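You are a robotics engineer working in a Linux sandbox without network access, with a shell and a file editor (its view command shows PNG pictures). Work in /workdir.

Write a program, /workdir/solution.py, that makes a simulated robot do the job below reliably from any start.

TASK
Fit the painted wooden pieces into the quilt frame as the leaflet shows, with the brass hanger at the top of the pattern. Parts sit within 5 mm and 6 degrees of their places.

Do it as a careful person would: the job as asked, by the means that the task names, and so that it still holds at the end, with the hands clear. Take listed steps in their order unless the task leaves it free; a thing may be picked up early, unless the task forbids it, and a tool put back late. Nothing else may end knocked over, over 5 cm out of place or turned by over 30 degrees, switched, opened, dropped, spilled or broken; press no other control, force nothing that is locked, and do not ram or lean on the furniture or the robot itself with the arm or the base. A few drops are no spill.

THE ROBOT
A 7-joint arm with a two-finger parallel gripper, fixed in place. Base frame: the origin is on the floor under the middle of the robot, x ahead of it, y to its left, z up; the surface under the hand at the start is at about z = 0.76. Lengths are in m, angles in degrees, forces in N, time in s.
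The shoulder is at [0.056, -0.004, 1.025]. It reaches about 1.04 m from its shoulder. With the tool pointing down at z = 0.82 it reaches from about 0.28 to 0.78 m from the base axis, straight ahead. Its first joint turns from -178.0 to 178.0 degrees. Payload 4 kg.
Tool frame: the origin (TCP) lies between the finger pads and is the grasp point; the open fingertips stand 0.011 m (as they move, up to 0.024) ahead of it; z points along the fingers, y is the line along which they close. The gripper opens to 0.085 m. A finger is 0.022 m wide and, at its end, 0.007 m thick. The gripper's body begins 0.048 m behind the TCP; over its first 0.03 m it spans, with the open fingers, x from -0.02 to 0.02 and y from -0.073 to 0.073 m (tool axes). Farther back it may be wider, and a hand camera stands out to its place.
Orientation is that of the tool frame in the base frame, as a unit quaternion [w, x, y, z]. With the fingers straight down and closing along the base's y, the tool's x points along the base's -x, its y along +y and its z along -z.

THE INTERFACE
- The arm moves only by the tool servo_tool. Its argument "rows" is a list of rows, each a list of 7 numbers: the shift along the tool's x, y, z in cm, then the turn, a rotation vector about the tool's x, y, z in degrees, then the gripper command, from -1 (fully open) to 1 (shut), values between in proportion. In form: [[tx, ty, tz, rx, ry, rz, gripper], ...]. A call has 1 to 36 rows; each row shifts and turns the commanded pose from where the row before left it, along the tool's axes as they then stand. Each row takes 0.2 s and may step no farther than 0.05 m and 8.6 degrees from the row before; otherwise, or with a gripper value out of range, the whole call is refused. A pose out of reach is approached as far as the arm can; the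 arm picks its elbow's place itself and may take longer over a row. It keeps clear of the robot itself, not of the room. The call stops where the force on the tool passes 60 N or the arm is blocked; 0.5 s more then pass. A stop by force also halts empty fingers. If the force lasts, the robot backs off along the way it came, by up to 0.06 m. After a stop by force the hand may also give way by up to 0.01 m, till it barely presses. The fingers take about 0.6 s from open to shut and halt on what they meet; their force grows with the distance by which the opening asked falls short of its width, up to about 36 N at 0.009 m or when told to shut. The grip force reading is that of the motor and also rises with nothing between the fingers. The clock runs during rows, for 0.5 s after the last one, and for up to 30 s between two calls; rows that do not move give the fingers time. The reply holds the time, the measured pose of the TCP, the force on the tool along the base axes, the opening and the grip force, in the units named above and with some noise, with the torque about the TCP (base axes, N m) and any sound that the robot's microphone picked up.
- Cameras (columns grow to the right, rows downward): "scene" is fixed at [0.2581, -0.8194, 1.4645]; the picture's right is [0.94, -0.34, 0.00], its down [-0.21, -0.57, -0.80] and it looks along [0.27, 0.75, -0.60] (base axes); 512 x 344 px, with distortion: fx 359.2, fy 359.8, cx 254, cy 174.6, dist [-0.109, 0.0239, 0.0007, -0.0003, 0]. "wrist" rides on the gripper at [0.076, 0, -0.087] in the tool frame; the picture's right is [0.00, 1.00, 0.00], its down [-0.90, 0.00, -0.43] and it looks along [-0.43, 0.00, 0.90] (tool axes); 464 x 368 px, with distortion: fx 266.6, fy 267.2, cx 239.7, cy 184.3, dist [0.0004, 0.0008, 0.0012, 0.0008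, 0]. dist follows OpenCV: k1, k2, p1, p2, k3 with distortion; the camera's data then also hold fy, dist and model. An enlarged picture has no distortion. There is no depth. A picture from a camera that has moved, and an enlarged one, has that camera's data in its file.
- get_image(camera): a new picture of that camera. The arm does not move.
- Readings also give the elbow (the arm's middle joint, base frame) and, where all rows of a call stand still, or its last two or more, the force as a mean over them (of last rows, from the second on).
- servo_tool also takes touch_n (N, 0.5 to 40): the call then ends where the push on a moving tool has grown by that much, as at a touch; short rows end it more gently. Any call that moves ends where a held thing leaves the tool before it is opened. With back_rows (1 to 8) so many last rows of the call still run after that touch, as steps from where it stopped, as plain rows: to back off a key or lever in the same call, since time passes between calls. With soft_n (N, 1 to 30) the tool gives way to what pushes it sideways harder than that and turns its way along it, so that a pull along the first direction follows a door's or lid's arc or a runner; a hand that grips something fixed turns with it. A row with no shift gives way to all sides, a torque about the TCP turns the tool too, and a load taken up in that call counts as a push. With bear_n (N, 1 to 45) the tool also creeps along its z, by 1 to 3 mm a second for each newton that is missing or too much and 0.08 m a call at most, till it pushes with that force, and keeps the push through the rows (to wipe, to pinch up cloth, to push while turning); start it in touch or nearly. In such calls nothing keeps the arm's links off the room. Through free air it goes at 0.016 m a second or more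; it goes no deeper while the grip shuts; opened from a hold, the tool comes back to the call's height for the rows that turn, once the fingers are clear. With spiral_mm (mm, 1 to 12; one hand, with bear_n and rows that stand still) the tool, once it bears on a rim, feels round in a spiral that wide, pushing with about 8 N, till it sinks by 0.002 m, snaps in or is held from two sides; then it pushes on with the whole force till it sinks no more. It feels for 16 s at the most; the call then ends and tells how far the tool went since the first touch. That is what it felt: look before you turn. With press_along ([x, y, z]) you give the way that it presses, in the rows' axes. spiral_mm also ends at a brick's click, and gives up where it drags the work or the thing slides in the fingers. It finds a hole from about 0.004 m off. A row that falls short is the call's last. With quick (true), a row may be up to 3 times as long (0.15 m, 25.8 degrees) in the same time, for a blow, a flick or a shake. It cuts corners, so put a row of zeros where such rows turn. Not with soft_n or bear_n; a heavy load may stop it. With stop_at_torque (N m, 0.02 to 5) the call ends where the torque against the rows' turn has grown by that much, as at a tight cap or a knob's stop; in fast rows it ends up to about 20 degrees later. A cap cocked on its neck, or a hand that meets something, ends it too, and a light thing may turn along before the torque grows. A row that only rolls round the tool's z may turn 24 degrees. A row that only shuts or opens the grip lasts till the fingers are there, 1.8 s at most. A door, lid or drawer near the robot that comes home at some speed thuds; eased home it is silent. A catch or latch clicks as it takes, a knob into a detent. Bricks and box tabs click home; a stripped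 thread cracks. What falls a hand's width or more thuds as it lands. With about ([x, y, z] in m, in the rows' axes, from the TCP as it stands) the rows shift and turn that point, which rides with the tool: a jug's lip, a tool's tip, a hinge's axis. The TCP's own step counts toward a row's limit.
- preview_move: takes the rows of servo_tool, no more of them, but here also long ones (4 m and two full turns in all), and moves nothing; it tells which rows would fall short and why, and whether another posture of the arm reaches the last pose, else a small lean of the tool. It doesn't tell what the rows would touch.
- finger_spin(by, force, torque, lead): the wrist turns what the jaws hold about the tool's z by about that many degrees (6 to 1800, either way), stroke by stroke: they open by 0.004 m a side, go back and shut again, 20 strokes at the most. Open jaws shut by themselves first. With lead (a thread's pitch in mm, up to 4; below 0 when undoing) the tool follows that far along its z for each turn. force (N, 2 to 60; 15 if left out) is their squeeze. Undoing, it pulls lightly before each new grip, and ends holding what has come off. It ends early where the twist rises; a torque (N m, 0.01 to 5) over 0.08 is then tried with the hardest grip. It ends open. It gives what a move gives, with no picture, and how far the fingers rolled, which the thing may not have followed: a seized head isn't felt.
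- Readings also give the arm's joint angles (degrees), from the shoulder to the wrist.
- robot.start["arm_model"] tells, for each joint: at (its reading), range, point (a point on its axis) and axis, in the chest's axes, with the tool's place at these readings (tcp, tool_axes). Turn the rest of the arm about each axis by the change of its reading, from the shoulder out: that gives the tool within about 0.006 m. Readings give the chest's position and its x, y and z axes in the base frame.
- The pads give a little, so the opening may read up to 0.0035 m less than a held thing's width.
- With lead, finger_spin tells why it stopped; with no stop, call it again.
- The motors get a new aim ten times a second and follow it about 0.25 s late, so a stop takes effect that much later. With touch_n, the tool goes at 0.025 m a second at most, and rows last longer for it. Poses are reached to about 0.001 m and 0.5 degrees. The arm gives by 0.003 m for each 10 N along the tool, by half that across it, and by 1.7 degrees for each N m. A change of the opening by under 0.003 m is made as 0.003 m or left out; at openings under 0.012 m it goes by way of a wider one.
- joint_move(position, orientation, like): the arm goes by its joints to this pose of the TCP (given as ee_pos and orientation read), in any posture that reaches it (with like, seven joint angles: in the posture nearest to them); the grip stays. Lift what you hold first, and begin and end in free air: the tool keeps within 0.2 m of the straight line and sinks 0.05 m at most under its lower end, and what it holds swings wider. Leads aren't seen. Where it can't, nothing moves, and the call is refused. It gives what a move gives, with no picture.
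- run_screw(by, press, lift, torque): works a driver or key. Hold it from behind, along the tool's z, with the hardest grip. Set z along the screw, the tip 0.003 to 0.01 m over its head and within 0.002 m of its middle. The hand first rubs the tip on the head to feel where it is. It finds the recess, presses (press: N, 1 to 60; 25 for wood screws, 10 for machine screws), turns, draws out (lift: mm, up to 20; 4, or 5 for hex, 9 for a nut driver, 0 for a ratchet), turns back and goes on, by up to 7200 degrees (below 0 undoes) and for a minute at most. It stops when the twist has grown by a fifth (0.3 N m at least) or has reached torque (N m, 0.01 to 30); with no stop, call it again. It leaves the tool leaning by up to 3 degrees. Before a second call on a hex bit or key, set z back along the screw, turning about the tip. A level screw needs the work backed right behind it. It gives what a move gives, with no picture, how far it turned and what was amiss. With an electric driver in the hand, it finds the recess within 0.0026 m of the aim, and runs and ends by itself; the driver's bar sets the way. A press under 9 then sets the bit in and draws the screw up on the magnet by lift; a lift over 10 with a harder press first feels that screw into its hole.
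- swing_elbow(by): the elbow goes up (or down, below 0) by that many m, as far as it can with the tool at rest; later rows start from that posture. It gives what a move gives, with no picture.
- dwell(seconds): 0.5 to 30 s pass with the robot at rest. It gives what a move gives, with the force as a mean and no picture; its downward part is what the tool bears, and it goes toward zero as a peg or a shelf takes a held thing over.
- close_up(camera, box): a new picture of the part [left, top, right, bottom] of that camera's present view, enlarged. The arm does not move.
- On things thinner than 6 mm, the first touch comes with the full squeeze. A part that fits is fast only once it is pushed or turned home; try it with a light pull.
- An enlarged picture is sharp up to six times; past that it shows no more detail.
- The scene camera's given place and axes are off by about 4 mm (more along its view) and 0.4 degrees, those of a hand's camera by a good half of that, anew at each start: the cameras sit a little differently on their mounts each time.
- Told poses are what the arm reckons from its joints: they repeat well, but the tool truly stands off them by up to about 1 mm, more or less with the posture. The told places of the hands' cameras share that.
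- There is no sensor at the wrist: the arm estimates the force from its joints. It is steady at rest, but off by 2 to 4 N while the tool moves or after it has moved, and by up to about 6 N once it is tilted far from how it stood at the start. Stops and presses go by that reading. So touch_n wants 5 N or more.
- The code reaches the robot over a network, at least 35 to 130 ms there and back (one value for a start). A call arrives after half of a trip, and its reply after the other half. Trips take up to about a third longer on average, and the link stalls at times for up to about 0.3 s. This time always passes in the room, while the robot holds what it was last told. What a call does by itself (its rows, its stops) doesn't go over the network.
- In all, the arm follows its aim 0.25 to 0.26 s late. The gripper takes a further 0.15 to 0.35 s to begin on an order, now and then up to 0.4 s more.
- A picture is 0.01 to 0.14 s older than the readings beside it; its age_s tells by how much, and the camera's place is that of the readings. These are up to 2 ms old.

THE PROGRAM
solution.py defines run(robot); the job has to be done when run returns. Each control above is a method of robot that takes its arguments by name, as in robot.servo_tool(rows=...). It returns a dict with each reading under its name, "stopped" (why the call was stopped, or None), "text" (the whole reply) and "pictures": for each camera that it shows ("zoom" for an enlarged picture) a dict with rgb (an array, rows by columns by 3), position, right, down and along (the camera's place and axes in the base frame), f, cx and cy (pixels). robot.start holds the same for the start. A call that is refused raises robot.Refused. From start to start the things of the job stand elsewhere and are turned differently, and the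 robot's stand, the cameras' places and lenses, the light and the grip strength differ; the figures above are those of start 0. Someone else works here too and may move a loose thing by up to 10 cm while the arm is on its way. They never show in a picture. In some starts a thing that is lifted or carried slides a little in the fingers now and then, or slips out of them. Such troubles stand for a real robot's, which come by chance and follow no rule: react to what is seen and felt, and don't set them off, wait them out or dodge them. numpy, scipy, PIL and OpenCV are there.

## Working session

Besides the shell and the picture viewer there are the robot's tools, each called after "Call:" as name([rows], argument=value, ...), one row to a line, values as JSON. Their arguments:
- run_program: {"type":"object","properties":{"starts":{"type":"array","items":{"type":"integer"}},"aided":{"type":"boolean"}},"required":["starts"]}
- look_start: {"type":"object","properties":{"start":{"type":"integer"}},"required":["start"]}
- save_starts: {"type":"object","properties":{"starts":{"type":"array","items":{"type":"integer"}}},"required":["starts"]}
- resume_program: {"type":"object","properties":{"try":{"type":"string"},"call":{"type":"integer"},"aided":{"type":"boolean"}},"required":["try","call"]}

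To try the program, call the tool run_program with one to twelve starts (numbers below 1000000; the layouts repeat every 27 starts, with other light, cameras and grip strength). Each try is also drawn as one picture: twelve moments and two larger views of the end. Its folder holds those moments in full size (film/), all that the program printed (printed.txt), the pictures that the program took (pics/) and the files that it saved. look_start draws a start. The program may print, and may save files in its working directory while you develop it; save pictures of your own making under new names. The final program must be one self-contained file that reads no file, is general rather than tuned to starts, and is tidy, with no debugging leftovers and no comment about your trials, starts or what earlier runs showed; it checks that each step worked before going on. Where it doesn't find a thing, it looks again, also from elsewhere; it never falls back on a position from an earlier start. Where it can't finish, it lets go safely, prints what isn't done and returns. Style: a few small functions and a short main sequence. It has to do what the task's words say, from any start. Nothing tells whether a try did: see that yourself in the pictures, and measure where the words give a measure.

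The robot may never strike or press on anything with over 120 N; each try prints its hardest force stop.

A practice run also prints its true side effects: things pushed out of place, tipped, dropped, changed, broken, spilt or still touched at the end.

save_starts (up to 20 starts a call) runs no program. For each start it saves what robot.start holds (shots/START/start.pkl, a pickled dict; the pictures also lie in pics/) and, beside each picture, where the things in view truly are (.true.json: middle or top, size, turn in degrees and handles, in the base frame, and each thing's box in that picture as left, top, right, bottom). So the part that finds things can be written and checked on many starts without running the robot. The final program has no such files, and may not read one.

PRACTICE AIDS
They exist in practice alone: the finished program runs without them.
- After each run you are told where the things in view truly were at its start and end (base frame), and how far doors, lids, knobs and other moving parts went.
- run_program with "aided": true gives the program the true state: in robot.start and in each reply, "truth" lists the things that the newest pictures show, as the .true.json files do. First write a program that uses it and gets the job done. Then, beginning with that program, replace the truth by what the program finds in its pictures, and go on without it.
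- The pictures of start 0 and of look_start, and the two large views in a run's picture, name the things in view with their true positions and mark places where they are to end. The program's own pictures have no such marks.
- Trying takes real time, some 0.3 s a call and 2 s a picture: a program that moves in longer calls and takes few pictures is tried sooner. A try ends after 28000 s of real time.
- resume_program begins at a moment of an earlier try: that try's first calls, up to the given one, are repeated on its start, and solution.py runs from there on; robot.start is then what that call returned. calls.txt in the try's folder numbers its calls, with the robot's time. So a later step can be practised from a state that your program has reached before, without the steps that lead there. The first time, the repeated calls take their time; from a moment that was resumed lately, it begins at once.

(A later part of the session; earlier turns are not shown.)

```bash
cd /workdir && sed -n 1,520p solution.py
```

```text
"""Fit the painted wooden pieces into the quilt frame, step by step as the leaflet shows.

Board, frame and pieces are boxes whose edges are fitted to pictures from the hand's camera.
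A piece that lies on its side, askew or far off is first laid flat on the board. From there it
goes into the frame one end first and is slid outward against its neighbour.
"""
import functools
import itertools
from collections import namedtuple

import cv2
import numpy as np
from scipy.spatial.transform import Rotation

# ---------------------------------------------------------------- geometry

UP = np.array([0.0, 0.0, 1.0])
DOWN = np.diag([1.0, -1.0, -1.0])
SIGNS = np.array(list(itertools.product((-1, 1), repeat=3)), float)
Box = namedtuple("Box", "pose half")


def turn(axis, degrees):
    """Rotation about a unit vector, or about the axis named 'x', 'y' or 'z'."""
    axis = np.eye(3)["xyz".index(axis)] if isinstance(axis, str) else np.asarray(axis, float)
    return rotation_from(axis * np.radians(degrees))


def rotation_from(vector):
    return cv2.Rodrigues(np.asarray(vector, float))[0]


def rotation_vector(rotation):
    return Rotation.from_matrix(rotation).as_rotvec()


def swing(first, second):
    """Rotation vector of the shortest turn from one unit vector to another."""
    axis = np.cross(first, second)
    return unit(axis) * np.arctan2(np.linalg.norm(axis), first @ second)


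def unit(vector):
    return vector / (np.linalg.norm(vector) + 1e-12)


def heading(vector):
    return np.degrees(np.arctan2(vector[1], vector[0]))


def wrap(degrees):
    return (degrees + 180) % 360 - 180


def pose(position=(0, 0, 0), rotation=np.eye(3)):
    result = np.eye(4)
    result[:3, :3], result[:3, 3] = rotation, position
    return result


def inverse(p):
    return pose(-p[:3, :3].T @ p[:3, 3], p[:3, :3].T)


def shifted(p, shift):
    return pose(p[:3, 3] + shift, p[:3, :3])


def backed(p, length):
    return shifted(p, -length * p[:3, 2])


def turned_about(point, rotation):
    return pose(point - rotation @ point, rotation)


def apply(p, points):
    return np.asarray(points, float) @ p[:3, :3].T + p[:3, 3]


def distance(first, second):
    """Metres and degrees between two poses."""
    change = inverse(first) @ second
    return np.linalg.norm(change[:3, 3]), np.degrees(np.linalg.norm(rotation_vector(change[:3, :3])))


def corners(box):
    return apply(box.pose, SIGNS * box.half)


def underside(box):
    return box.pose[2, 3] - abs(box.pose[2, :3]) @ box.half


def heights(points, boxes):
    """The highest top among the boxes, taken as level, that lie over or under each point."""
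    result = np.full(np.shape(points)[:-1], -np.inf)
    for box in boxes:
        flat = abs(box.pose[2, :3]) < abs(box.pose[2, :3]).max()
        local = (points - box.pose[:3, 3])[..., :2] @ box.pose[:2, :3]
        over = (abs(local) <= box.half)[..., flat].all(-1)
        result = np.where(over, np.maximum(result, corners(box)[:, 2].max()), result)
    return result


def span(base, xs, ys, zs):
    """The box that covers these ranges of the axes of the pose `base`."""
    ranges = np.array([xs, ys, zs], float)
    return Box(base @ pose(ranges.mean(1)), abs(ranges[:, 1] - ranges[:, 0]) / 2)


def moved(p, boxes):
    return [Box(p @ box.pose, box.half) for box in boxes]


def gaps(first, second, far=0.04):
    """Clearance, up to `far`, between each box of one list and each of another; below 0 in overlap."""
    (pa, ha), (pb, hb) = (map(np.array, zip(*boxes)) for boxes in (first, second))
    apart = pa[:, None, :3, 3] - pb[None, :, :3, 3]
    outside = np.maximum(abs(np.einsum("abi,bij->abj", apart, pb[:, :3, :3])) - hb, 0)
    a, b = np.nonzero(np.linalg.norm(outside, axis=-1) < np.linalg.norm(ha, axis=1)[:, None] + far)
    ra, rb = pa[a, :3, :3], pb[b, :3, :3]
    crossed = np.cross(ra.swapaxes(1, 2)[:, :, None], rb.swapaxes(1, 2)[:, None]).reshape(-1, 9, 3)
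    length = np.linalg.norm(crossed, axis=-1, keepdims=True)
    crossed = np.where(length > 1e-3, crossed / (length + 1e-12), UP)
    axes = np.concatenate([ra.swapaxes(1, 2), rb.swapaxes(1, 2), crossed], 1)
    free = abs(axes @ apart[a, b, :, None]) - abs(axes @ ra) @ ha[a, :, None] - abs(axes @ rb) @ hb[b, :, None]
    result = np.full(apart.shape[:2], far)
    result[a, b] = np.minimum(free.max((1, 2)), far)
    return result


# ---------------------------------------------------------------- the job and the hand

CELL, PLAY, CHAMFER = 0.026, 0.0003, 0.0012
DESK_Z, BOARD_Z, FLOOR_Z, RIM_Z = 0.760, 0.772, 0.789, 0.795
BOARD_HALF = np.array([0.15, 0.385, 0.006])
FRAME_HALF, TRAY_HALF = 0.111, 0.0912
PAD_HALF, WIDEST = 0.011, 0.085

# The leaflet's steps: colour, length in cells, height, middle in cells (toward the hanger,
# to the left) and the side of the frame that the piece is laid against.
TOP, LEFT, BOTTOM, RIGHT, MIDDLE = (1, 0), (0, 1), (-1, 0), (0, -1), (0, 0)
LEAFLET = [
    ("long brown strip", "brown", 7, 0.014, (0, 3), LEFT),
    ("short brown strip", "brown", 6, 0.014, (-3, -0.5), BOTTOM),
    ("long cream strip", "cream", 6, 0.014, (0.5, -3), RIGHT),
    ("short cream strip", "cream", 5, 0.014, (3, 0), TOP),
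    ("long blue strip", "blue", 5, 0.021, (0, 2), LEFT),
    ("short blue strip", "blue", 4, 0.021, (-2, -0.5), BOTTOM),
    ("long orange strip", "orange", 4, 0.021, (0.5, -2), RIGHT),
    ("short orange strip", "orange", 3, 0.021, (2, 0), TOP),
    ("long teal strip", "teal", 3, 0.031, (0, 1), LEFT),
    ("short teal strip", "teal", 2, 0.031, (-1, -0.5), BOTTOM),
    ("long yellow strip", "yellow", 2, 0.031, (0.5, -1), RIGHT),
    ("short yellow strip", "yellow", 1, 0.031, (1, 0), TOP),
    ("red center block", "red", 1, 0.040, (0, 0), MIDDLE),
]


class Piece:
    """A wooden piece: x runs along it, and z is its height as it lies in the frame."""

    def __init__(self, name, colour, cells, height, middle, side):
        self.name, self.colour = name, colour
        self.half = np.array([cells * CELL - PLAY, CELL - PLAY, height]) / 2
        self.outward, self.short = np.array([*side, 0.0]), cells < 3
        middle = np.array([*middle, 0]) * CELL
        ring = 3 - round(middle @ self.outward / CELL)
        snug = TRAY_HALF - (2 * ring + 1) * self.half[1] - middle @ self.outward
        self.place = pose(middle + snug * self.outward + UP * height / 2, turn("z", heading(side) - 90))
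        self.pose, self.seated = None, False
        self.matches, self.failed_grips = [], []

    @property
    def box(self):
        return Box(self.pose, self.half)

    def symmetries(self):
        """The turns that leave the upright piece as it is."""
        step = 90 if self.half[0] == self.half[1] else 180
        return [pose(rotation=turn("z", a) @ turn("x", b)) for a in range(0, 360, step) for b in (0, 180)]


def frame_boxes(frame):
    """Base and rails; the frame's pose is the middle of its floor, with x toward the hanger."""
    out, rail, up = (-FRAME_HALF, FRAME_HALF), (TRAY_HALF, FRAME_HALF), (0, RIM_Z - FLOOR_Z)
    rails = [span(frame @ pose(rotation=turn("z", a)), rail, out, up) for a in (0, 90, 180, 270)]
    return [span(frame, out, out, (BOARD_Z - FLOOR_Z, 0))] + rails


def tip_ahead(opening):
    """How far the fingertips stand ahead of the TCP: they swing on 57 mm links."""
    return 0.0242 - 0.057 + np.sqrt(0.057 ** 2 - (opening / 2 - 0.0055) ** 2)


@functools.lru_cache
def hand_boxes(opening):
    """The hand's bulk in tool axes: the fingers' parts in pairs from the pads on, then body, camera and wrist."""
    tip, y, fixed = tip_ahead(opening), opening / 2, np.eye(4)
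    spread = np.degrees(np.arcsin((y - 0.0055) / 0.057))
    inner, outer = pose((0, 0.0132, -0.0775), turn("x", -spread)), pose((0, 0.0306, -0.0835), turn("x", 40 - spread))
    finger = [span(fixed, (-PAD_HALF, PAD_HALF), (y, y + 0.0075), (tip - 0.040, tip)),
              span(fixed, (-0.008, 0.008), (y, y + 0.0135), (tip - 0.040, tip - 0.004)),
              span(fixed, (-0.014, 0.014), (y, y + 0.031), (tip - 0.058, tip - 0.038)),
              span(inner, (-0.020, 0.020), (-0.007, 0.007), (0, 0.063)),
              span(outer, (-0.014, 0.014), (0.018, 0.043), (-0.011, 0.050))]
    body = [((-0.020, 0.020), (-0.044, 0.044), (-0.095, -0.060)),
            ((-0.039, 0.039), (-0.026, 0.026), (-0.130, -0.075)),
            ((-0.028, 0.028), (-0.040, 0.040), (-0.130, -0.075)),
            ((-0.066, 0.000), (-0.020, 0.020), (-0.135, -0.080)),
            ((0.060, 0.105), (-0.020, 0.020), (-0.135, -0.078)),
            ((0.000, 0.090), (-0.050, 0.050), (-0.200, -0.130)),
            ((-0.048, 0.048), (-0.048, 0.048), (-0.360, -0.130))]
    pairs = [Box(side @ box.pose, box.half) for box in finger for side in (fixed, np.diag([-1, -1, 1, 1]))]
    return pairs + [span(fixed, *ranges) for ranges in body]


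# ---------------------------------------------------------------- pictures

# Hue in degrees and saturation of each paint, as the ranges in which it is fully believed.
PAINT = {"brown": ((12, 27), (0.30, 0.58)), "cream": ((-60, 300), (0.0, 0.26)),
         "blue": ((215, 232), (0.40, 0.95)), "orange": ((17, 36), (0.52, 1.0)),
         "teal": ((168, 194), (0.42, 1.0)), "yellow": ((40, 61), (0.45, 1.0)),
         "red": ((-8, 10), (0.50, 1.0))}
THIN = 4.5
Edges = namedtuple("Edges", "points along face1 face2 widths chamfer weight line")


def window(values, low, high, soft):
    return np.clip(1 + np.minimum(values - low, high - values) / soft, 0, 1)


def sample(image, pixels):
    flat = np.ascontiguousarray(pixels, np.float32).reshape(-1, 2)
    rows = np.resize(flat, (len(flat) // 1024 + 1, 1024, 2))
    values = cv2.remap(image, rows, None, cv2.INTER_LINEAR)
    return values.reshape(-1, *image.shape[2:])[:len(flat)].reshape(pixels.shape[:-1] + image.shape[2:])


class View:
    """A picture with its camera, its edge strengths and the part that the hand leaves free."""

    def __init__(self, picture, hand=(), mount=None, balance=np.ones(3)):
        self.rgb, self.balance = picture["rgb"], balance
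        axes = np.array([picture["right"], picture["down"], picture["along"]]).T
        self.told = pose(picture["position"], Rotation.from_matrix(axes).as_matrix())
        self.camera = self.told if mount is None else self.told @ mount
        self.focal = np.array([picture["f"], picture.get("fy", picture["f"])])
        self.middle = np.array([picture["cx"], picture["cy"]])
        self.dist = picture.get("dist", np.zeros(5))
        lab = cv2.cvtColor(cv2.GaussianBlur(self.rgb.astype(np.float32) / 255, (0, 0), 0.6), cv2.COLOR_RGB2Lab)
        gx, gy = (cv2.Scharr(lab, -1, *d, scale=1 / 32) for d in ((1, 0), (0, 1)))
        self.tensor = np.dstack([(gx * gx).sum(2), (gx * gy).sum(2), (gy * gy).sum(2)])
        self.free = np.zeros(self.rgb.shape[:2], np.float32)
        self.free[3:-3, 3:-3] = 1
        for box in hand:
            outline = cv2.convexHull(self.project(corners(box)).round().astype(np.int32))
            cv2.fillConvexPoly(self.free, outline, 0)
        if hand:
            self.free[-16:] = 0
        self.free = cv2.erode(self.free, np.ones((7, 7)))
        self.paints = {}

    def project(self, points):
        local = (points - self.camera[:3, 3]) @ self.camera[:3, :3]
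        x, y = np.moveaxis(local[..., :2] / np.maximum(local[..., 2:], 0.005), -1, 0)
        k1, k2, p1, p2, k3 = self.dist
        r2 = np.minimum(x * x + y * y, 1.5)
        gain = 1 + r2 * (k1 + r2 * (k2 + r2 * k3)) + 2 * (p1 * np.clip(y, -2, 2) + p2 * np.clip(x, -2, 2))
        return np.stack([x * gain + p2 * r2, y * gain + p1 * r2], -1) * self.focal + self.middle

    def sees(self, points):
        return sample(self.free, self.project(points))

    def paint(self, colour):
        """Three maps: whether a pixel may be of this paint, how strongly so, and edges along such pixels."""
        if colour not in self.paints:
            rgb = cv2.GaussianBlur(self.rgb.astype(np.float32) / 255, (0, 0), 0.8)
            hue, sat, value = cv2.split(cv2.cvtColor((rgb / self.balance).astype(np.float32), cv2.COLOR_RGB2HSV))
            hues, sats = PAINT[colour]
            glare = window(rgb.max(2), 0.99, 1, 0.05)
            may = window((hue + 60) % 360 - 60, hues[0], hues[1] + 6 * glare, 7)
            may *= window(sat, sats[0] - 0.12 * glare, sats[1], 0.14)
            may *= window(value, 0.12, 0.62 if colour == "brown" else 2, 0.15)
            strength = {"brown": np.clip(2.2 * (0.85 - value), 0, 1), "cream": np.clip(2 * value - 0.9, 0, 1),
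                        "orange": 2 * sat * value - 0.3}.get(colour, 1)
            edge = cv2.dilate(self.tensor[..., 0] + self.tensor[..., 2], np.ones((3, 3)))
            outline = edge / (edge + 9) * cv2.dilate(may, np.ones((5, 5)))
            self.paints[colour] = np.dstack([may, may * strength, outline]).astype(np.float32)
        return self.paints[colour]


def hidden(points, eye, boxes):
    """Which points lie behind one of the boxes, seen from the eye."""
    result = np.zeros(points.shape[:-1], bool)
    for box in boxes:
        start = (eye - box.pose[:3, 3]) @ box.pose[:3, :3]
        rays = (points - eye) @ box.pose[:3, :3] + 1e-12
        a, b = (-box.half - start) / rays, (box.half - start) / rays
        enter, leave = np.minimum(a, b).max(-1), np.maximum(a, b).min(-1)
        result |= (enter < leave - 0.002) & (enter < 0.99) & (leave > 0)
    return result


def box_edges(half, chamfer=CHAMFER, spacing=0.012):
    rows = []
    for line, (a, sb, sc) in enumerate(itertools.product(range(3), (-1, 1), (-1, 1))):
        along, face1, face2 = np.roll(np.eye(3), -a, 0) * [[1], [sb], [sc]]
        count, widths = max(4, int(2 * half[a] / spacing)), 2 * abs(np.array([face2, face1])) @ half
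        for t in np.linspace(-1, 1, count) * (1 - 1.2 / count):
            point = (t * along + face1 + face2) * half
            rows.append((point, along, face1, face2, widths, chamfer, (4 / count) ** 0.4, line))
    return Edges(*map(np.array, zip(*rows)))


def frame_edges():
    """Rim and foot of the frame's outer and inner walls."""
    rows = []
    for side in range(4):
        out, along, _ = turn("z", 90 * side).T
        rim, foot = UP * (RIM_Z - FLOOR_Z), UP * (BOARD_Z - FLOOR_Z)
        for t in np.linspace(-0.95, 0.95, 30):
            outer, inner = (out + t * along) * FRAME_HALF, (out + t * along) * TRAY_HALF
            rows += [(outer + rim, along, UP, out, (1, 1), 0.001, 1, 3 * side),
                     (outer + foot, along, -UP, out, (1, RIM_Z - BOARD_Z), 0, 1, 3 * side),
                     (inner + rim, along, UP, -out, (1, 1), 0.001, 1, 3 * side + 1),
                     (inner, along, -UP, -out, (1, 1), 0, 1, 3 * side + 2)]
    return Edges(*map(np.array, zip(*rows)))


def match_edges(view, edges, poses, reach, colour=None, blockers=(), crease=0.4):
    """Search the picture for each visible edge point of a model, at each of several poses.

    Gives per point: the pose and point it belongs to, its place, its pixel shift per metre
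    across the edge, the offset found in pixels, how clear the edge is, and its weight."""
    eye, axes = view.camera[:3, 3], view.camera[:3, :3]
    rotations = poses[:, :3, :3].swapaxes(1, 2)
    to_eye = np.einsum("hij,hj->hi", rotations, eye - poses[:, :3, 3])[:, None] - edges.points
    facing1, facing2 = (to_eye * edges.face1).sum(-1), (to_eye * edges.face2).sum(-1)
    front1, front2 = facing1 > 0, facing2 > 0
    on_face1 = np.where(front1 & front2, 0.5, front1 == (facing1 + facing2 < 0))[..., None]
    points = edges.points - edges.chamfer[:, None] * (on_face1 * edges.face2 + (1 - on_face1) * edges.face1)
    points = points @ rotations + poses[:, None, :3, 3]
    weight = np.where(front1 & front2, crease, 1.0 * (front1 | front2)) * edges.weight
    h, n = np.nonzero(weight)
    keep = (view.sees(points[h, n]) > 0.99) & ~hidden(points[h, n], eye, blockers)
    h, n = h[keep], n[keep]
    points, outline = points[h, n], front1[h, n] != front2[h, n]

    pixels = view.project(points)
    local = (points - eye) @ axes
    tangent = view.project(points + 0.001 * np.einsum("ni,nij->nj", edges.along[n], rotations[h])) - pixels
    length = np.linalg.norm(tangent, axis=1, keepdims=True) + 1e-9
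    tangent /= length
    normal = tangent[:, ::-1] * [1, -1]
    slope = np.c_[normal, -(normal * local[:, :2]).sum(1) / local[:, 2]] @ axes.T * view.focal[0] / local[:, 2:]
    away = np.einsum("ni,nij->nj", (edges.face1 + edges.face2)[n], rotations[h])
    flip = np.where((slope * away).sum(1, keepdims=True) < 0, -1, 1)
    normal, slope = normal * flip, slope * flip

    # The two edges of a face that is seen nearly edge-on merge into one, anywhere between them.
    widths = edges.widths[n] * abs(np.einsum("nki,nij,nj->nk", np.stack([edges.face2, edges.face1], 1)[n],
                                             rotations[h], slope))
    narrow = np.where(np.c_[front1[h, n], front2[h, n]], widths, np.inf).min(1)
    slack = np.where(narrow < THIN, narrow / 2, 0)
    weight = weight[h, n] * (outline | (narrow >= THIN))

    steps = np.arange(-reach - 2, reach + 3)
    spots = pixels[:, None] + (steps - slack[:, None])[..., None] * normal[:, None]
    tensor = sum(sample(view.tensor, spots + t * tangent[:, None]) for t in (-1.5, 1.5)) / 2
    across = (tensor * np.c_[normal[:, 0] ** 2, 2 * normal.prod(1), normal[:, 1] ** 2][:, None]).sum(-1)
    strength = np.sqrt(abs(across)) - 0.6 * np.sqrt(abs(tensor[..., 0] + tensor[..., 2] - across))
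    before, at, after = strength[:, :-2], strength[:, 1:-1], strength[:, 2:]
    clear = np.maximum(at, 0) ** 2 / (at ** 2 + 2.0 ** 2) * ((at >= before) & (at >= after))
    if colour:
        inside, outside = (sample(view.paint(colour), spots[:, 1:-1] + (t[:, None] * normal)[:, None])
                           for t in (-2 - slack, 2.5 + slack))
        leaves = np.clip(0.6 + 2 * (inside[..., 1] - outside[..., 1]), 0.5, 1)
        clear *= (0.2 + 0.8 * inside[..., 0]) * np.where(outline[:, None], leaves, outside[..., 0])
    best = np.argmax(clear * np.exp(-0.5 * (steps[1:-1] / (reach + slack[:, None])) ** 2), 1)
    before, at, after, clear = (x[np.arange(len(best)), best] for x in (before, at, after, clear))
    offset = steps[best + 1] + np.clip(0.5 * (after - before) / (2 * at - before - after + 1e-6), -0.5, 0.5)
    offset -= 0.7 * np.clip(offset, -slack, slack)
    upright = np.minimum(1, length[:, 0] * local[:, 2] / (0.0005 * view.focal[0]))
    return h, n, points, slope, offset, clear, weight * upright


def fit(views, edges, poses, freedom, reaches, axes=np.eye(3), blur=0.8, **matching):
    """Slide each pose onto the edges in the views. `freedom` is how far it may shift (m) and
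    turn (rad) in the given axes. Gives the poses and their scores, from 0 to 1."""
    start, poses = np.array(poses), np.array(poses)
    count, basis = len(poses), np.kron(np.eye(2), axes)
    prior = basis @ (np.eye(6) / np.broadcast_to(freedom, (count, 6))[:, None] ** 2) @ basis.T
    for step, reach in enumerate(reaches):
        found = [match_edges(view, edges, poses, reach, **matching) for view in views]
        h, n, points, slope, offset, clear, weight = map(np.concatenate, zip(*found))
        if step == len(reaches) - 1:
            break
        rows = np.c_[slope, np.cross(points - poses[h, :3, 3], slope)]
        moved = np.c_[poses[:, :3, 3] - start[:, :3, 3],
                      rotation_vector(poses[:, :3, :3] @ start[:, :3, :3].swapaxes(1, 2))]
        change = np.zeros((count, 6))
        for scale in (reach, 0.3 * reach):
            w = weight * clear / (1 + ((offset - (rows * change[h]).sum(1)) / scale) ** 2) / scale
            terms = (rows * w[:, None])[:, :, None] * np.c_[rows, offset][:, None]
            sums = np.stack([np.bincount(h, t, count) for t in terms.reshape(-1, 42).T], 1).reshape(count, 6, 7)
            change = np.linalg.solve(sums[..., :6] + prior, sums[..., 6:] - prior @ moved[..., None])[..., 0]
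        poses[:, :3, 3] += change[:, :3]
        poses[:, :3, :3] = Rotation.from_rotvec(change[:, 3:]).as_matrix() @ poses[:, :3, :3]
    slots, support = h * 12 + edges.line[n], weight * clear * np.exp(-0.5 * (offset / blur) ** 2)
    seen, met = (np.bincount(slots, w, count * 12).reshape(count, 12) for w in (weight, support))
    missing = ((seen - met / 0.3) / (seen + 1.5)).max(1).clip(0, 1)
    return poses, met.sum(1) / (seen.sum(1) + 4) * (1 - 0.5 * missing)


# ---------------------------------------------------------------- finding things

FLAT = (0.03, 0.03, 1e-5, 1e-5, 1e-5, 0.5)
FREE = (0.03, 0.03, 0.01, 0.3, 0.3, 0.5)
FACES_UP = (np.eye(3), turn("x", 90), turn("y", 90))
BOARD_GREY = np.array([0.98, 1.01, 1.01])
LEAFLET_HALF = np.array([0.163, 0.21, 0.002])
LEAFLET_STAND = pose([0.273, 0.118, 0.1205], turn("y", -54))


def ground_grid(base, xs, ys, step, z):
    x, y = np.meshgrid(np.arange(*xs, step), np.arange(*ys, step), indexing="ij")
    points = apply(base, np.dstack([x, y, 0 * x]))
    points[..., 2] = z
    return points


def best_matches(picture, step, template, reach, angles, count):
    """Cells and angles at which template(x, y), a map of weights, fits a plan view best."""
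    x, y = np.meshgrid(*[np.arange(-int(reach / step), int(reach / step) + 1) * step] * 2, indexing="ij")
    scores = []
    for a in np.radians(angles):
        weights = template(x * np.cos(a) + y * np.sin(a), y * np.cos(a) - x * np.sin(a))
        scores.append(cv2.filter2D(picture, -1, weights.astype(np.float32), borderType=cv2.BORDER_CONSTANT))
    best, angle, matches = np.max(scores, 0), np.argmax(scores, 0), []
    for _ in range(count):
        cell = np.unravel_index(best.argmax(), best.shape)
        matches.append((best[cell], cell, angles[angle[cell]]))
        way = turn("z", matches[-1][2])[1::-1, 0] * reach / step / 2
        ends = (tuple(map(int, cell[::-1] + t * way)) for t in (-1, 1))
        cv2.line(best, *ends, -1e9, int(0.03 / step))
    return matches


def wood_map(views, points):
    """Plan view: 1 on wood, -1 on grey and 0 where nothing was seen."""
    total, seen = 0, 1e-3
    for view in views:
        red, _, blue = np.moveaxis(sample(view.rgb, view.project(points)) / view.balance, -1, 0)
        total += view.sees(points) * np.clip(((red - blue) / (red + blue + 10) - 0.17) / 0.07, -1, 1)
        seen += view.sees(points)
    return (total / seen).astype(np.float32)


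def spot_board(view):
    """Rough pose of the board: grey on wood, with the frame on its left half and x to the back."""
    def template(x, y):
        on = (abs(x) < BOARD_HALF[0]) & (abs(y) < BOARD_HALF[1])
        around = (abs(x) < BOARD_HALF[0] + 0.04) & (abs(y) < BOARD_HALF[1] + 0.04)
        frame = (abs(x) < FRAME_HALF) & (abs(y - BOARD_HALF[1] / 2 + 0.02) < FRAME_HALF)
        return np.where(on, 2 * frame - 1, 1.5 * around)

    points = ground_grid(np.eye(4), (-0.2, 1.2), (-1.1, 1.1), 0.005, BOARD_Z)
    wood = wood_map([view], points)
    patches = cv2.morphologyEx(np.uint8(wood > 0), cv2.MORPH_OPEN, np.ones((3, 3)))
    outline = max(cv2.findContours(patches, cv2.RETR_EXTERNAL, cv2.CHAIN_APPROX_SIMPLE)[0], key=cv2.contourArea)
    wood *= cv2.fillConvexPoly(np.zeros_like(wood), cv2.convexHull(outline), 1)
    (_, cell, angle), = best_matches(wood, 0.005, template, 0.47, np.arange(-100, 101, 2), 1)
    return pose(points[cell], turn("z", angle))


def fit_board(views, board):
    edges = box_edges(BOARD_HALF, 0)
    edges = Edges(*(x[edges.points[:, 2] > 0.005] for x in edges))
    top = pose(-UP * BOARD_HALF[2])
    starts = [board @ pose((x, y, 0)) @ top for x in (-0.012, 0, 0.012) for y in (-0.012, 0, 0.012)]
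    poses, scores = fit(views, edges, starts, FLAT, (12, 8, 5, 3, 2, 2))
    return poses[scores.argmax()] @ inverse(top)


def white_balance(views, board):
    """The camera's colour cast, from the grey of the board."""
    points = ground_grid(board, (-0.13, 0.13), (-0.36, 0.03), 0.006, BOARD_Z)
    colours = np.vstack([sample(view.rgb, view.project(points))[view.sees(points) > 0.99] for view in views])
    colours = (colours + 1.0) / (colours + 1.0).mean(1, keepdims=True)
    return np.median(colours[np.ptp(colours, axis=1) < 0.45], 0) / BOARD_GREY


def fit_leaflet(views, board):
    starts = [board @ pose((x, y, 0)) @ LEAFLET_STAND for x in (-0.012, 0, 0.012) for y in (-0.015, 0, 0.015)]
    poses, scores = fit(views, box_edges(LEAFLET_HALF, 0), starts, FLAT, (10, 6, 4, 3, 2), crease=0)
    return poses[scores.argmax()]


def spot_frame(views, board):
    """The frame, a wooden square on the board, turned so that x points to its hanger."""
    def template(x, y):
        size = np.maximum(abs(x), abs(y))
        return np.select([size < TRAY_HALF, size < FRAME_HALF, size < FRAME_HALF + 0.02], [0.2, 1, -1])

    points = ground_grid(board, (-0.16, 0.16), (-0.4, 0.4), 0.004, RIM_Z)
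    (_, cell, angle), = best_matches(wood_map(views, points), 0.004, template, 0.19, np.arange(0, 90, 3), 1)
    frame = pose([*points[cell][:2], FLOOR_Z], board[:3, :3] @ turn("z", angle))
    starts = [frame @ pose((x, y, 0)) for x in (-0.008, 0, 0.008) for y in (-0.008, 0, 0.008)]
    poses, scores = fit(views, frame_edges(), starts, FLAT, (8, 5, 3, 2, 2), crease=0)
    return facing_hanger(views, poses[scores.argmax()]), scores.max()


def calibrate(views, frame):
    """Where the hand's camera truly sits, from views of the frame taken from far and near and all around."""
    edges, found = frame_edges(), np.zeros(11)
    prior = np.diag(1 / np.array([1, 1, 1] + [0.002] * 3 + [0.005] * 3 + [0.5, 0.5]) ** 2)
    for reach in (8, 6, 4, 3, 2, 2, 2):
        mount = pose(found[3:6], Rotation.from_rotvec(found[6:9]).as_matrix())
```

```bash
cd /workdir && cat src/6_plan.py src/8_main.py
```

```text
# ---------------------------------------------------------------- planning

CRUISE_Z, APPROACH, HOP, STANDOFF = DESK_Z + 0.09, 0.045, 0.012, 0.004
FIRM, SCANT = 100e-6, 40e-6
LATTICE = np.array(list(itertools.product(np.linspace(-1, 1, 19), repeat=3)))
EYE, SIGHT = np.array([0.076, 0, -0.087]), np.array([-0.24, 0, 0.97])

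# `tool` is where the hand grips and `held` how the piece then sits in it. A plan's action is
# "seat", "lay" or "push"; the latter two leave the piece at the pose `end`. `spare` is how much
# wider than the piece the fingers open among the obstacles, and `bite` the area that they must
# cover on a short piece, which else shoots out from between them.
Grip = namedtuple("Grip", "tool held width opening")
Plan = namedtuple("Plan", "action grip end")
Room = namedtuple("Room", "obstacles spare bite")


def either_way(*values):
    return [0] + [way * value for value in values for way in (1, -1)]


def clearance(tools, boxes, obstacles):
    return gaps([box for tool in tools for box in moved(tool, boxes)], obstacles).min()


def route(arm, scene, goal, boxes, without=None):
    """Waypoints to the goal: up into free air, across, and down; the roomiest of a few."""
    obstacles = scene.obstacles(without)

    def rate(waypoints):
        poses = [p for a, b in zip(waypoints, waypoints[1:]) for p in arm.line(a, b, 0.012, 5)]
        room = clearance(poses, boxes, obstacles) if all(map(arm.reaches, poses[1:])) else -1
        return min(room, 0.012), -len(poses)

    def exits(tool):
        ways = []
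        for back, height, pull in itertools.product((0, 0.06), (0, 0.06, 0.13), (0, 0.07)):
            first = arm.drawn_in(backed(tool, back)) if back else tool
            rise = max(CRUISE_Z + height - min(map(underside, moved(first, boxes))), 0)
            way = [tool, first, arm.drawn_in(shifted(first, UP * rise - pull * scene.board[:3, 0]))]
            ways.append((rate(way[0 if back else 1:]), way))
        return sorted(ways, key=lambda way: way[0], reverse=True)

    def upright(tool):
        wrist = arm.shoulder + arm.wrist(tool)
        return arm.drawn_in(pose([*wrist[:2], max(tool[2, 3], CRUISE_Z + 0.09)], pointing(arm.attitude(tool)[1])))

    room, best, outs, backs = -2, None, exits(arm.aim)[:6], exits(goal)[:6]
    for detour, ((room1, _), out), ((room2, _), back) in itertools.product((False, True), outs, backs):
        if min(room1, room2) > room + 0.001:
            across = [upright(out[-1]), upright(back[-1])] if detour else []
            room3 = min(room1, room2, rate([out[-1], *across, back[-1]])[0])
            if room3 > room + 0.001:
                room, best = room3, out + across + back[::-1]
    if room < min(clearance([arm.aim], boxes, obstacles), 0) - 0.002:
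        raise Trouble("there is no free way for the hand")
    return [b for a, b in zip(best, best[1:]) if max(distance(a, b)) > 1e-4]


def lookout(arm, scene, points, reach, side=0, twist=0):
    """A pose from which the camera has a free view of the points, leaning to one side if it can."""
    middle, obstacles, hand = np.mean(points, 0), scene.obstacles(margin=0.02), hand_boxes(WIDEST)
    outward, best = heading(middle - arm.shoulder), (-1, None)
    for lean, aside, turned, extra in sorted(
            itertools.product((10, 0, 20, 30, 40, 50), either_way(-12, -24), either_way(-30, -60), (0, 0.05)),
            key=lambda c: abs(c[0] - 8) + 2 * abs(c[1]) + abs(c[2]) / 3 + 500 * c[3]):
        rotation = pointing(outward + twist + turned, turn("z", outward) @ np.radians([side + aside, -lean, 0]))
        tool = pose(middle - rotation @ (EYE + (reach + extra) * SIGHT), rotation)
        if arm.reaches(tool) and clearance([tool], hand, obstacles) > 0.005:
            seen = 1 - hidden(np.array(points), apply(tool, EYE), scene.fixtures()).mean()
            best = max(best, (seen, tool), key=lambda b: b[0])
            if seen == 1:
                break
    if best[1] is None:
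        raise Trouble("the camera can't be brought there")
    return best[1]


def failed_before(piece, tool):
    return any(metres < 0.015 and degrees < 10 for metres, degrees in (distance(tool, t) for t in piece.failed_grips))


def bite(piece, tool):
    """The least area that the closing pads cover on any of the piece's sides that face them."""
    lying = inverse(tool) @ piece.pose
    x, y, z = apply(lying, LATTICE * piece.half).T
    covered = (abs(x) < PAD_HALF) & (z < tip_ahead(np.ptp(y)))
    return min(covered[LATTICE[:, axis] == way].mean() * 4 * piece.half.prod() / piece.half[axis]
               for axis in range(3) if abs(lying[1, axis]) > 0.4 for way in (1, -1))


def grips(arm, piece, room, depths, pitches, rolls=(0,), yaws=(0,), shifts=(0,), axes=range(3)):
    """Grips that the arm reaches without touching anything, the plainest first.

    The hand may pitch about the line that it closes along. It may also roll or yaw against the
    piece, which the closing pads then square up or hold by its corners."""
    top = abs(piece.pose[2, :3]).argmax()
    up, options = np.eye(3)[top] * np.sign(piece.pose[2, top]), []
    for axis, flip, pitch, roll, yaw, shift in itertools.product(axes, (1, -1), pitches, rolls, yaws, shifts):
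        if axis == top:
            continue
        across = np.eye(3)[axis] * flip
        along, askew = np.cross(up, across), turn(up, yaw) @ turn(np.cross(up, across), roll)
        opening = 2 * abs(askew @ across) @ piece.half + room.spare
        length = abs(along) @ piece.half
        if opening - room.spare > WIDEST - 0.0065 or not piece.short and (yaw or (1 - abs(shift)) * length < 0.008):
            continue
        rotation = turn(across, pitch) @ np.array([along, across, -up]).T
        lean, _, twist = arm.attitude(piece.pose @ pose(rotation=askew @ rotation))
        cost = (abs(pitch) / 2 + np.degrees(np.linalg.norm(lean)) / 2 + 1.5 * abs(roll) + 0.6 * abs(yaw)
                + 40 * abs(shift) + abs(twist) / 12 + 200 * opening)
        tip = shift * length * along + up * (piece.half[top] + PAD_HALF * abs(rotation[:, 0] @ up))
        options.append((cost, askew, rotation, tip, roll, 2 * piece.half[axis], min(opening, WIDEST)))
    for _, askew, rotation, tip, roll, width, opening in sorted(options, key=lambda o: o[0]):
        hand, fingers = hand_boxes(opening), hand_boxes(width)[:4]
        for depth in (d for d in depths if d - width / 2 * abs(np.sin(np.radians(roll))) > 0.0045):
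            relative = backed(pose(tip - depth * up, rotation), tip_ahead(width))
            tool = piece.pose @ pose(rotation=askew) @ relative
            way = [tool, shifted(tool, UP * HOP), backed(tool, APPROACH / 2), backed(tool, APPROACH)]
            if failed_before(piece, tool) or not all(map(arm.reaches, way)):
                break
            if piece.short and bite(piece, tool) < room.bite:
                break
            if clearance(way, hand[6:], room.obstacles) < -0.004:
                break
            if min(clearance(way, hand, room.obstacles), clearance([tool], fingers, room.obstacles)) >= 0:
                yield Grip(tool, inverse(relative), width, opening)
                break


def seatings(arm, scene, piece, held):
    """Poses of the held piece at its place that the arm reaches, rolled a little if need be."""
    found = []
    for roll, symmetry in itertools.product(either_way(2, 4, 6), piece.symmetries()):
        seat = scene.frame @ piece.place @ pose(UP * piece.half[1] * abs(np.radians(roll)), turn("x", roll))
        tool = seat @ symmetry @ inverse(held)
        square = not piece.outward.any() or abs(tool[:3, 1] @ seat[:3, 1]) > 0.9
        if square and tool[2, 2] < -0.9 and all(arm.reaches(shifted(tool, UP * h)) for h in (0, 0.04)):
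            if clearance([tool], hand_boxes(0.04), grown(scene.fixtures(), 0.01)) > 0:
                found.append((10 * abs(roll) + abs(arm.attitude(tool)[2]) / 10, seat, held @ inverse(symmetry)))
    return [(seat, held) for _, seat, held in sorted(found, key=lambda f: f[0])]


def plan_into_frame(arm, scene, piece, room):
    if abs(piece.pose[2, 2]) > np.cos(np.radians(2)):
        depth = 2 * piece.half[2] - scene.side_wall(piece) - 0.0006
        axes = [axis for axis in (0, 1) if piece.half[axis] == piece.half[1]]
        for grip in grips(arm, piece, room, [depth], either_way(6, 12), axes=axes):
            if seatings(arm, scene, piece, grip.held):
                return Plan("seat", grip, None)
    return None


def free_places(scene, piece, rotation, parking=False):
    """Shifts and turns that put the piece where it has room on the board, each with its cost.
    Roomy places are best; but a piece that is only parked goes well away, into a tight one."""
    others, places = scene.solids(piece)[2:] + grown(scene.fixtures(), 0.035), []
    points = ground_grid(scene.board, (-0.11, 0.11), (-0.345, 0.346), 0.015, 0).reshape(-1, 3)
    rest, half = resting(piece.half, (0, 0), rotation, BOARD_Z), piece.half
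    waist = np.array([max(half[0] - 0.015, half[1]), *half[1:]])
    near = np.maximum(0.15 - np.linalg.norm((points - piece.pose[:3, 3])[:, :2], axis=1), 0)
    for yaw in range(0, 360, 15):
        moves = np.array([pose(point, turn("z", yaw)) for point in points])
        room = gaps([Box(p, waist) for p in moves @ rest], others, far=0.06).min(1)
        local = inverse(scene.board) @ moves @ rest
        inside = (abs(local[:, :2, 3]) + abs(local[:, :2, :3]) @ half < BOARD_HALF[:2] - 0.012).all(1)
        cost = 50 * (room + near) if parking else 50 * (0.06 - room) + 10 * abs(local[:, 0, 3])
        cost[~inside | (room < 0.028)] = np.inf
        places += [(cost[i], moves[i]) for i in np.argsort(cost)[:24:3] if cost[i] < np.inf]
    return places


def way_out(tool):
    """Shifts by which the hand leaves a piece. With one finger over the other it first draws
    away level, so that the upper finger tips the piece onto its foot."""
    back = -tool[:3, 2]
    first = 0.018 * unit(back * [1, 1, 0]) + UP * 0.003 if abs(tool[2, 1]) > 0.4 else 0.012 * back
    return first, 0.03 * back


def laying(arm, scene, piece, grip, rotations, places):
    """Where on the board the held piece can be let go in one of these attitudes, turned as suits."""
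    hand, options = hand_boxes(min(grip.width + 0.008, WIDEST)), []
    obstacles = scene.obstacles(piece, 0.015)
    for rank, rotation in enumerate(rotations):
        rest = resting(piece.half, (0, 0), rotation, BOARD_Z)
        tool = rest @ inverse(grip.held)
        drop = max(BOARD_Z + 0.002 - min(map(underside, moved(tool, hand + hand_boxes(grip.width)))), 0)
        if tool[2, 2] > -np.cos(np.radians(62)) or drop > 0.007:
            continue
        for cost, move in places:
            release = move @ shifted(tool, UP * drop)
            if arm.reaches(release):
                options.append((rank + cost + abs(arm.attitude(release)[2]) / 60, release))
    for _, tool in sorted(options, key=lambda o: o[0]):
        way = [tool, shifted(tool, UP * APPROACH), *(shifted(tool, s) for s in np.cumsum(way_out(tool), 0))]
        if all(map(arm.reaches, way)) and clearance(way, hand, obstacles[:2] + grown(obstacles[2:], 0.006)) >= 0:
            return tool @ grip.held
    return None


def plan_onto_board(arm, scene, piece, room, upright, parking):
    """Lay the piece on the board: as it lies, or turned so far that it comes to rest upright."""
    level, top = levelled(piece.pose[:3, :3])[0], abs(piece.pose[2, :3]).argmax()
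    rotations, places = [level], free_places(scene, piece, level, parking)
    depths = np.arange(min(2 * piece.half[top] - 0.0025, 0.022), 0.005, -0.002)
    pitches, yaws = either_way(8, 16, 22, 28, 35, 42, 50, 57), either_way(15, 30, 45)
    if upright and top != 2:
        least = np.degrees(np.arctan2(piece.half[2], piece.half[top])) + 11
        angles = either_way(*(a for a in (90, 80, 70, 60, 55, 50.5) if a >= least))[1:]
        rotations, yaws = [turn(level[:, 1 - top], a) @ level for a in angles], yaws[:3]
        if 2 * piece.half[1 - top] > WIDEST:
            depths, pitches = [0.007], pitches[:5]
    tried = {}
    for grip in grips(arm, piece, room, depths, pitches, either_way(6, 12, 18), yaws, either_way(0.35, 0.7, 0.85)):
        key = (grip.held.round(3) + 0).tobytes()
        if key not in tried:
            tried[key] = laying(arm, scene, piece, grip, rotations, places)
        if tried[key] is not None:
            return Plan("lay", grip, tried[key])
    return None


def plan_grip(arm, scene, piece, room, seating):
    """Seat the piece if it can be, else stand it upright on the board, else fetch it as it lies."""
    plan = plan_into_frame(arm, scene, piece, room) if seating else None
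    plan = plan or plan_onto_board(arm, scene, piece, room, upright=True, parking=not seating)
    if not plan and abs(piece.pose[2, :3]).argmax() != 2:
        plan = plan_onto_board(arm, scene, piece, room, upright=False, parking=not seating)
    return plan


def sides(piece):
    """The lying piece's four sides: each one's outward direction, distance from the middle and half length."""
    level = levelled(piece.pose[:3, :3])[0]
    axes = np.argsort(abs(level[2]))[:2]
    return [(way * level[:, a], piece.half[a], piece.half[b]) for a, b in (axes, axes[::-1]) for way in (1, -1)]


def ease_of_grip(arm, scene, piece, shift):
    """A rating of the piece's place after a shift: room for the fingers, for the hand, and nearness."""
    middle, top = piece.pose[:3, 3] + shift, corners(piece.box)[:, 2].max()
    pairs = [span(pose([*middle[:2], top], turn("z", heading(out) + a)), (depth, depth + 0.025),
                  (way * at - 0.014, way * at + 0.014), (-0.0065, 0.04))
             for out, depth, length in sides(piece)[::2] if 2 * depth < WIDEST - 0.007
             for at in (length - 0.011, 0, 0.011 - length) for a, way in ((0, 1), (180, -1))]
    for_fingers = gaps(pairs, scene.solids(piece), far=0.001).min(1).reshape(-1, 2).min(1).max()
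    column = Box(shifted(piece.pose, shift + UP * 0.05), piece.half + abs(piece.pose[2, :3]) * 0.05)
    beyond_reach = max(np.linalg.norm((middle - arm.shoulder)[:2]) - 0.7, 0)
    return 10 * for_fingers + gaps([column], scene.fixtures(), far=0.08).min() - beyond_reach


def pushes(arm, scene, piece):
    """Sides to push at and free shifts that make the piece easier to grip, the best first."""
    def room(shift):
        return gaps([Box(shifted(piece.pose, shift + UP * 0.002), piece.half - 0.001)], scene.solids(piece))

    now, least, options = ease_of_grip(arm, scene, piece, 0 * UP), np.minimum(room(0 * UP), 0) - 0.0005, []
    for side, slant in itertools.product(sides(piece), either_way(28)):
        for length in np.arange(0.01, 0.125, 0.01):
            shift = -length * turn("z", slant) @ side[0]
            if (room(shift) < least).any():
                break
            options.append((ease_of_grip(arm, scene, piece, shift) - now - length / 8 - abs(slant) / 4000, side, shift))
    return [(side, shift) for gain, side, shift in sorted(options, key=lambda o: -o[0]) if gain > 0.002]


def pushing_poses(arm, piece, side, obstacles):
    """Poses in which the shut fingers stand just off this side of the piece, the plainest first."""
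    (out, depth, _), hand = side, hand_boxes(0)
    outward, top = heading(piece.pose[:3, 3] - arm.shoulder), corners(piece.box)[:, 2].max()
    levels = np.linspace(underside(piece.box) + 0.003, top - 0.005, 4)
    for lean, aside, turned in itertools.product((0, 12, 25, 40, 52), either_way(45, 90), (180, 90, -90, 0)):
        rotation = pointing(heading(out) + turned, turn("z", outward + aside) @ np.radians([0, -lean, 0]))
        tips = np.vstack([corners(box) for box in moved(pose(rotation=rotation), hand[:4])])
        tips = tips[tips[:, 2] < tips[:, 2].min() + 0.012]
        if aside and not lean or not arm.reaches(pose(piece.pose[:3, 3], rotation)):
            continue
        for low, off in itertools.product(levels, either_way(0.005)):
            point = piece.pose[:3, 3] + out * (depth + STANDOFF + np.ptp(tips @ out) / 2) + off * np.cross(UP, out)
            tool = pose([*(point - (tips.min(0) + tips.max(0)) / 2)[:2], low - tips[:, 2].min()], rotation)
            way = [backed(tool, d) for d in (0, APPROACH / 4, APPROACH / 2, APPROACH)]
            if not failed_before(piece, tool) and all(map(arm.reaches, way)):
                if clearance(way, hand, obstacles + grown([piece.box], 0.001)) >= 0:
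                    yield tool


def plan_push(arm, scene, piece, obstacles):
    """Push a piece that can't be gripped where it is toward open room."""
    starts = {}
    for side, shift in pushes(arm, scene, piece)[:40]:
        key = side[0].tobytes()
        if key not in starts:
            starts[key] = list(itertools.islice(pushing_poses(arm, piece, side, obstacles), 30))
        for tool in starts[key]:
            way = [shifted(tool, t * (shift + STANDOFF * unit(shift))) for t in np.linspace(0.2, 1, 5)]
            way += [backed(way[-1], d) for d in (APPROACH / 2, APPROACH)]
            if all(map(arm.reaches, way)) and clearance(way, hand_boxes(0), obstacles) >= 0:
                return Plan("push", Grip(tool, inverse(tool) @ piece.pose, 0, 0), shifted(piece.pose, shift))
    return None


def in_the_way(arm, scene, piece, room, seating):
    """The loose piece, if any, that keeps the hand from a grip that it would have in this room."""
    others = [other for other in scene.loose(piece) if gaps([piece.box], [other.box], far=0.1).min() < 0.1]
    plan = others and plan_grip(arm, scene, piece, room, seating)
    if not plan:
        return None
    way = [backed(plan.grip.tool, d) for d in (0, APPROACH / 2, APPROACH)]
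    return min(others, key=lambda other: clearance(way, hand_boxes(plan.grip.opening), [other.box]))


def choose_grip(arm, scene, piece, seating, depth, margin, *fingers):
    """A plan to grip the piece, or else one for the piece that is in the way of its grip."""
    plan = plan_grip(arm, scene, piece, Room(scene.obstacles(piece, margin), *fingers), seating)
    if plan:
        return piece, plan
    cleared = Room(scene.obstacles(piece, margin, loose=False), *fingers)
    other = depth > 0 and in_the_way(arm, scene, piece, cleared, seating)
    return choose(arm, scene, other, False, depth - 1) if other else None


def choose(arm, scene, piece, seating, depth):
    """The piece to take in hand next, which is this one or one in its way, and the plan for it.
    A firm grip is best, the roomier the better; then comes a push, and last a scant grip."""
    home = [Box(scene.frame @ piece.place @ pose(UP * 0.02), piece.half + 0.015)]
    for other in scene.loose(piece):
        if seating and gaps(home, [other.box]).min() < 0:
            return choose(arm, scene, other, False, depth - 1)
    for arm.stretching, margin, spare in ((False, 0.008, 0.013), (True, 0.007, 0.010), (True, 0.003, 0.007)):
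        choice = choose_grip(arm, scene, piece, seating, depth, margin, spare, FIRM)
        if choice:
            return choice
    for margin in (0.008, 0.002):
        plan = plan_push(arm, scene, piece, scene.obstacles(piece, margin))
        if plan:
            return piece, plan
    return choose_grip(arm, scene, piece, seating, depth, 0.002, 0.006, SCANT)


# ---------------------------------------------------------------- the job

def carry_out(arm, scene, piece, plan, views):
    if plan.action == "push":
        push(arm, scene, piece, plan.grip, plan.end, views)
        return
    pick_up(arm, scene, piece, plan.grip, views)
    if plan.action == "seat":
        seat_piece(arm, scene, piece)
    else:
        lay_down(arm, scene, plan.grip, plan.end)


def advance(arm, scene, piece):
    """Take the piece one step toward its place, or first move another that is in the way."""
    views = locate(arm, scene, piece)
    if misfit(scene, piece, piece.pose) < 0.0035 and is_home(views, scene, piece):
        return
    choice = choose(arm, scene, piece, True, 2)
    if choice and choice[0] is not piece:
        piece = choice[0]
        views = locate(arm, scene, piece)
        choice = choose(arm, scene, piece, False, 0)
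    if not choice:
        piece.failed_grips.clear()
        raise Trouble("there is no room to grip it")
    carry_out(arm, scene, *choice, views)


def put_in(arm, scene, piece):
    """Work at the piece till it is seated. After trouble the hand is freed; after more, the desk surveyed."""
    troubles, upset = 0, False
    for _ in range(18):
        if piece.seated or troubles > 8:
            break
        try:
            if upset:
                recover(arm, scene)
            if not scene.surveyed:
                survey(arm, scene)
            upset = False
            advance(arm, scene, piece)
        except Trouble as trouble:
            print(f"{piece.name}: {trouble}")
            troubles, upset = troubles + 1, True
            scene.surveyed &= troubles % 2 == 1
    return piece.seated


def stand_back(arm, scene):
    """End with the hand empty and high over the frame, and see that every piece still shows in it."""
    for _ in range(3):
        try:
            recover(arm, scene)
            if scene.frame is not None:
                views = [look_at(arm, scene, [scene.frame[:3, 3]], 0.3, twist=twist) for twist in (70, -20)]
                scene.move_frame(fit_frame(views, scene)[0])
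                for piece in scene.pieces:
                    piece.seated = piece.seated and painted(views, piece, scene.quilt(piece)) > 0.4
            return
        except Trouble as trouble:
            print(trouble)


def run(robot):
    arm = Arm(robot)
    scene = Scene(spot_board(View(robot.start["pictures"]["scene"])))
    for _ in range(2):
        went_well = all(put_in(arm, scene, piece) for piece in scene.pieces)
        stand_back(arm, scene)
        missing = [piece.name for piece in scene.pieces if not piece.seated]
        if not went_well or not missing:
            break
    print("Not in place: " + ", ".join(missing) if missing else "All pieces are in place.")
```

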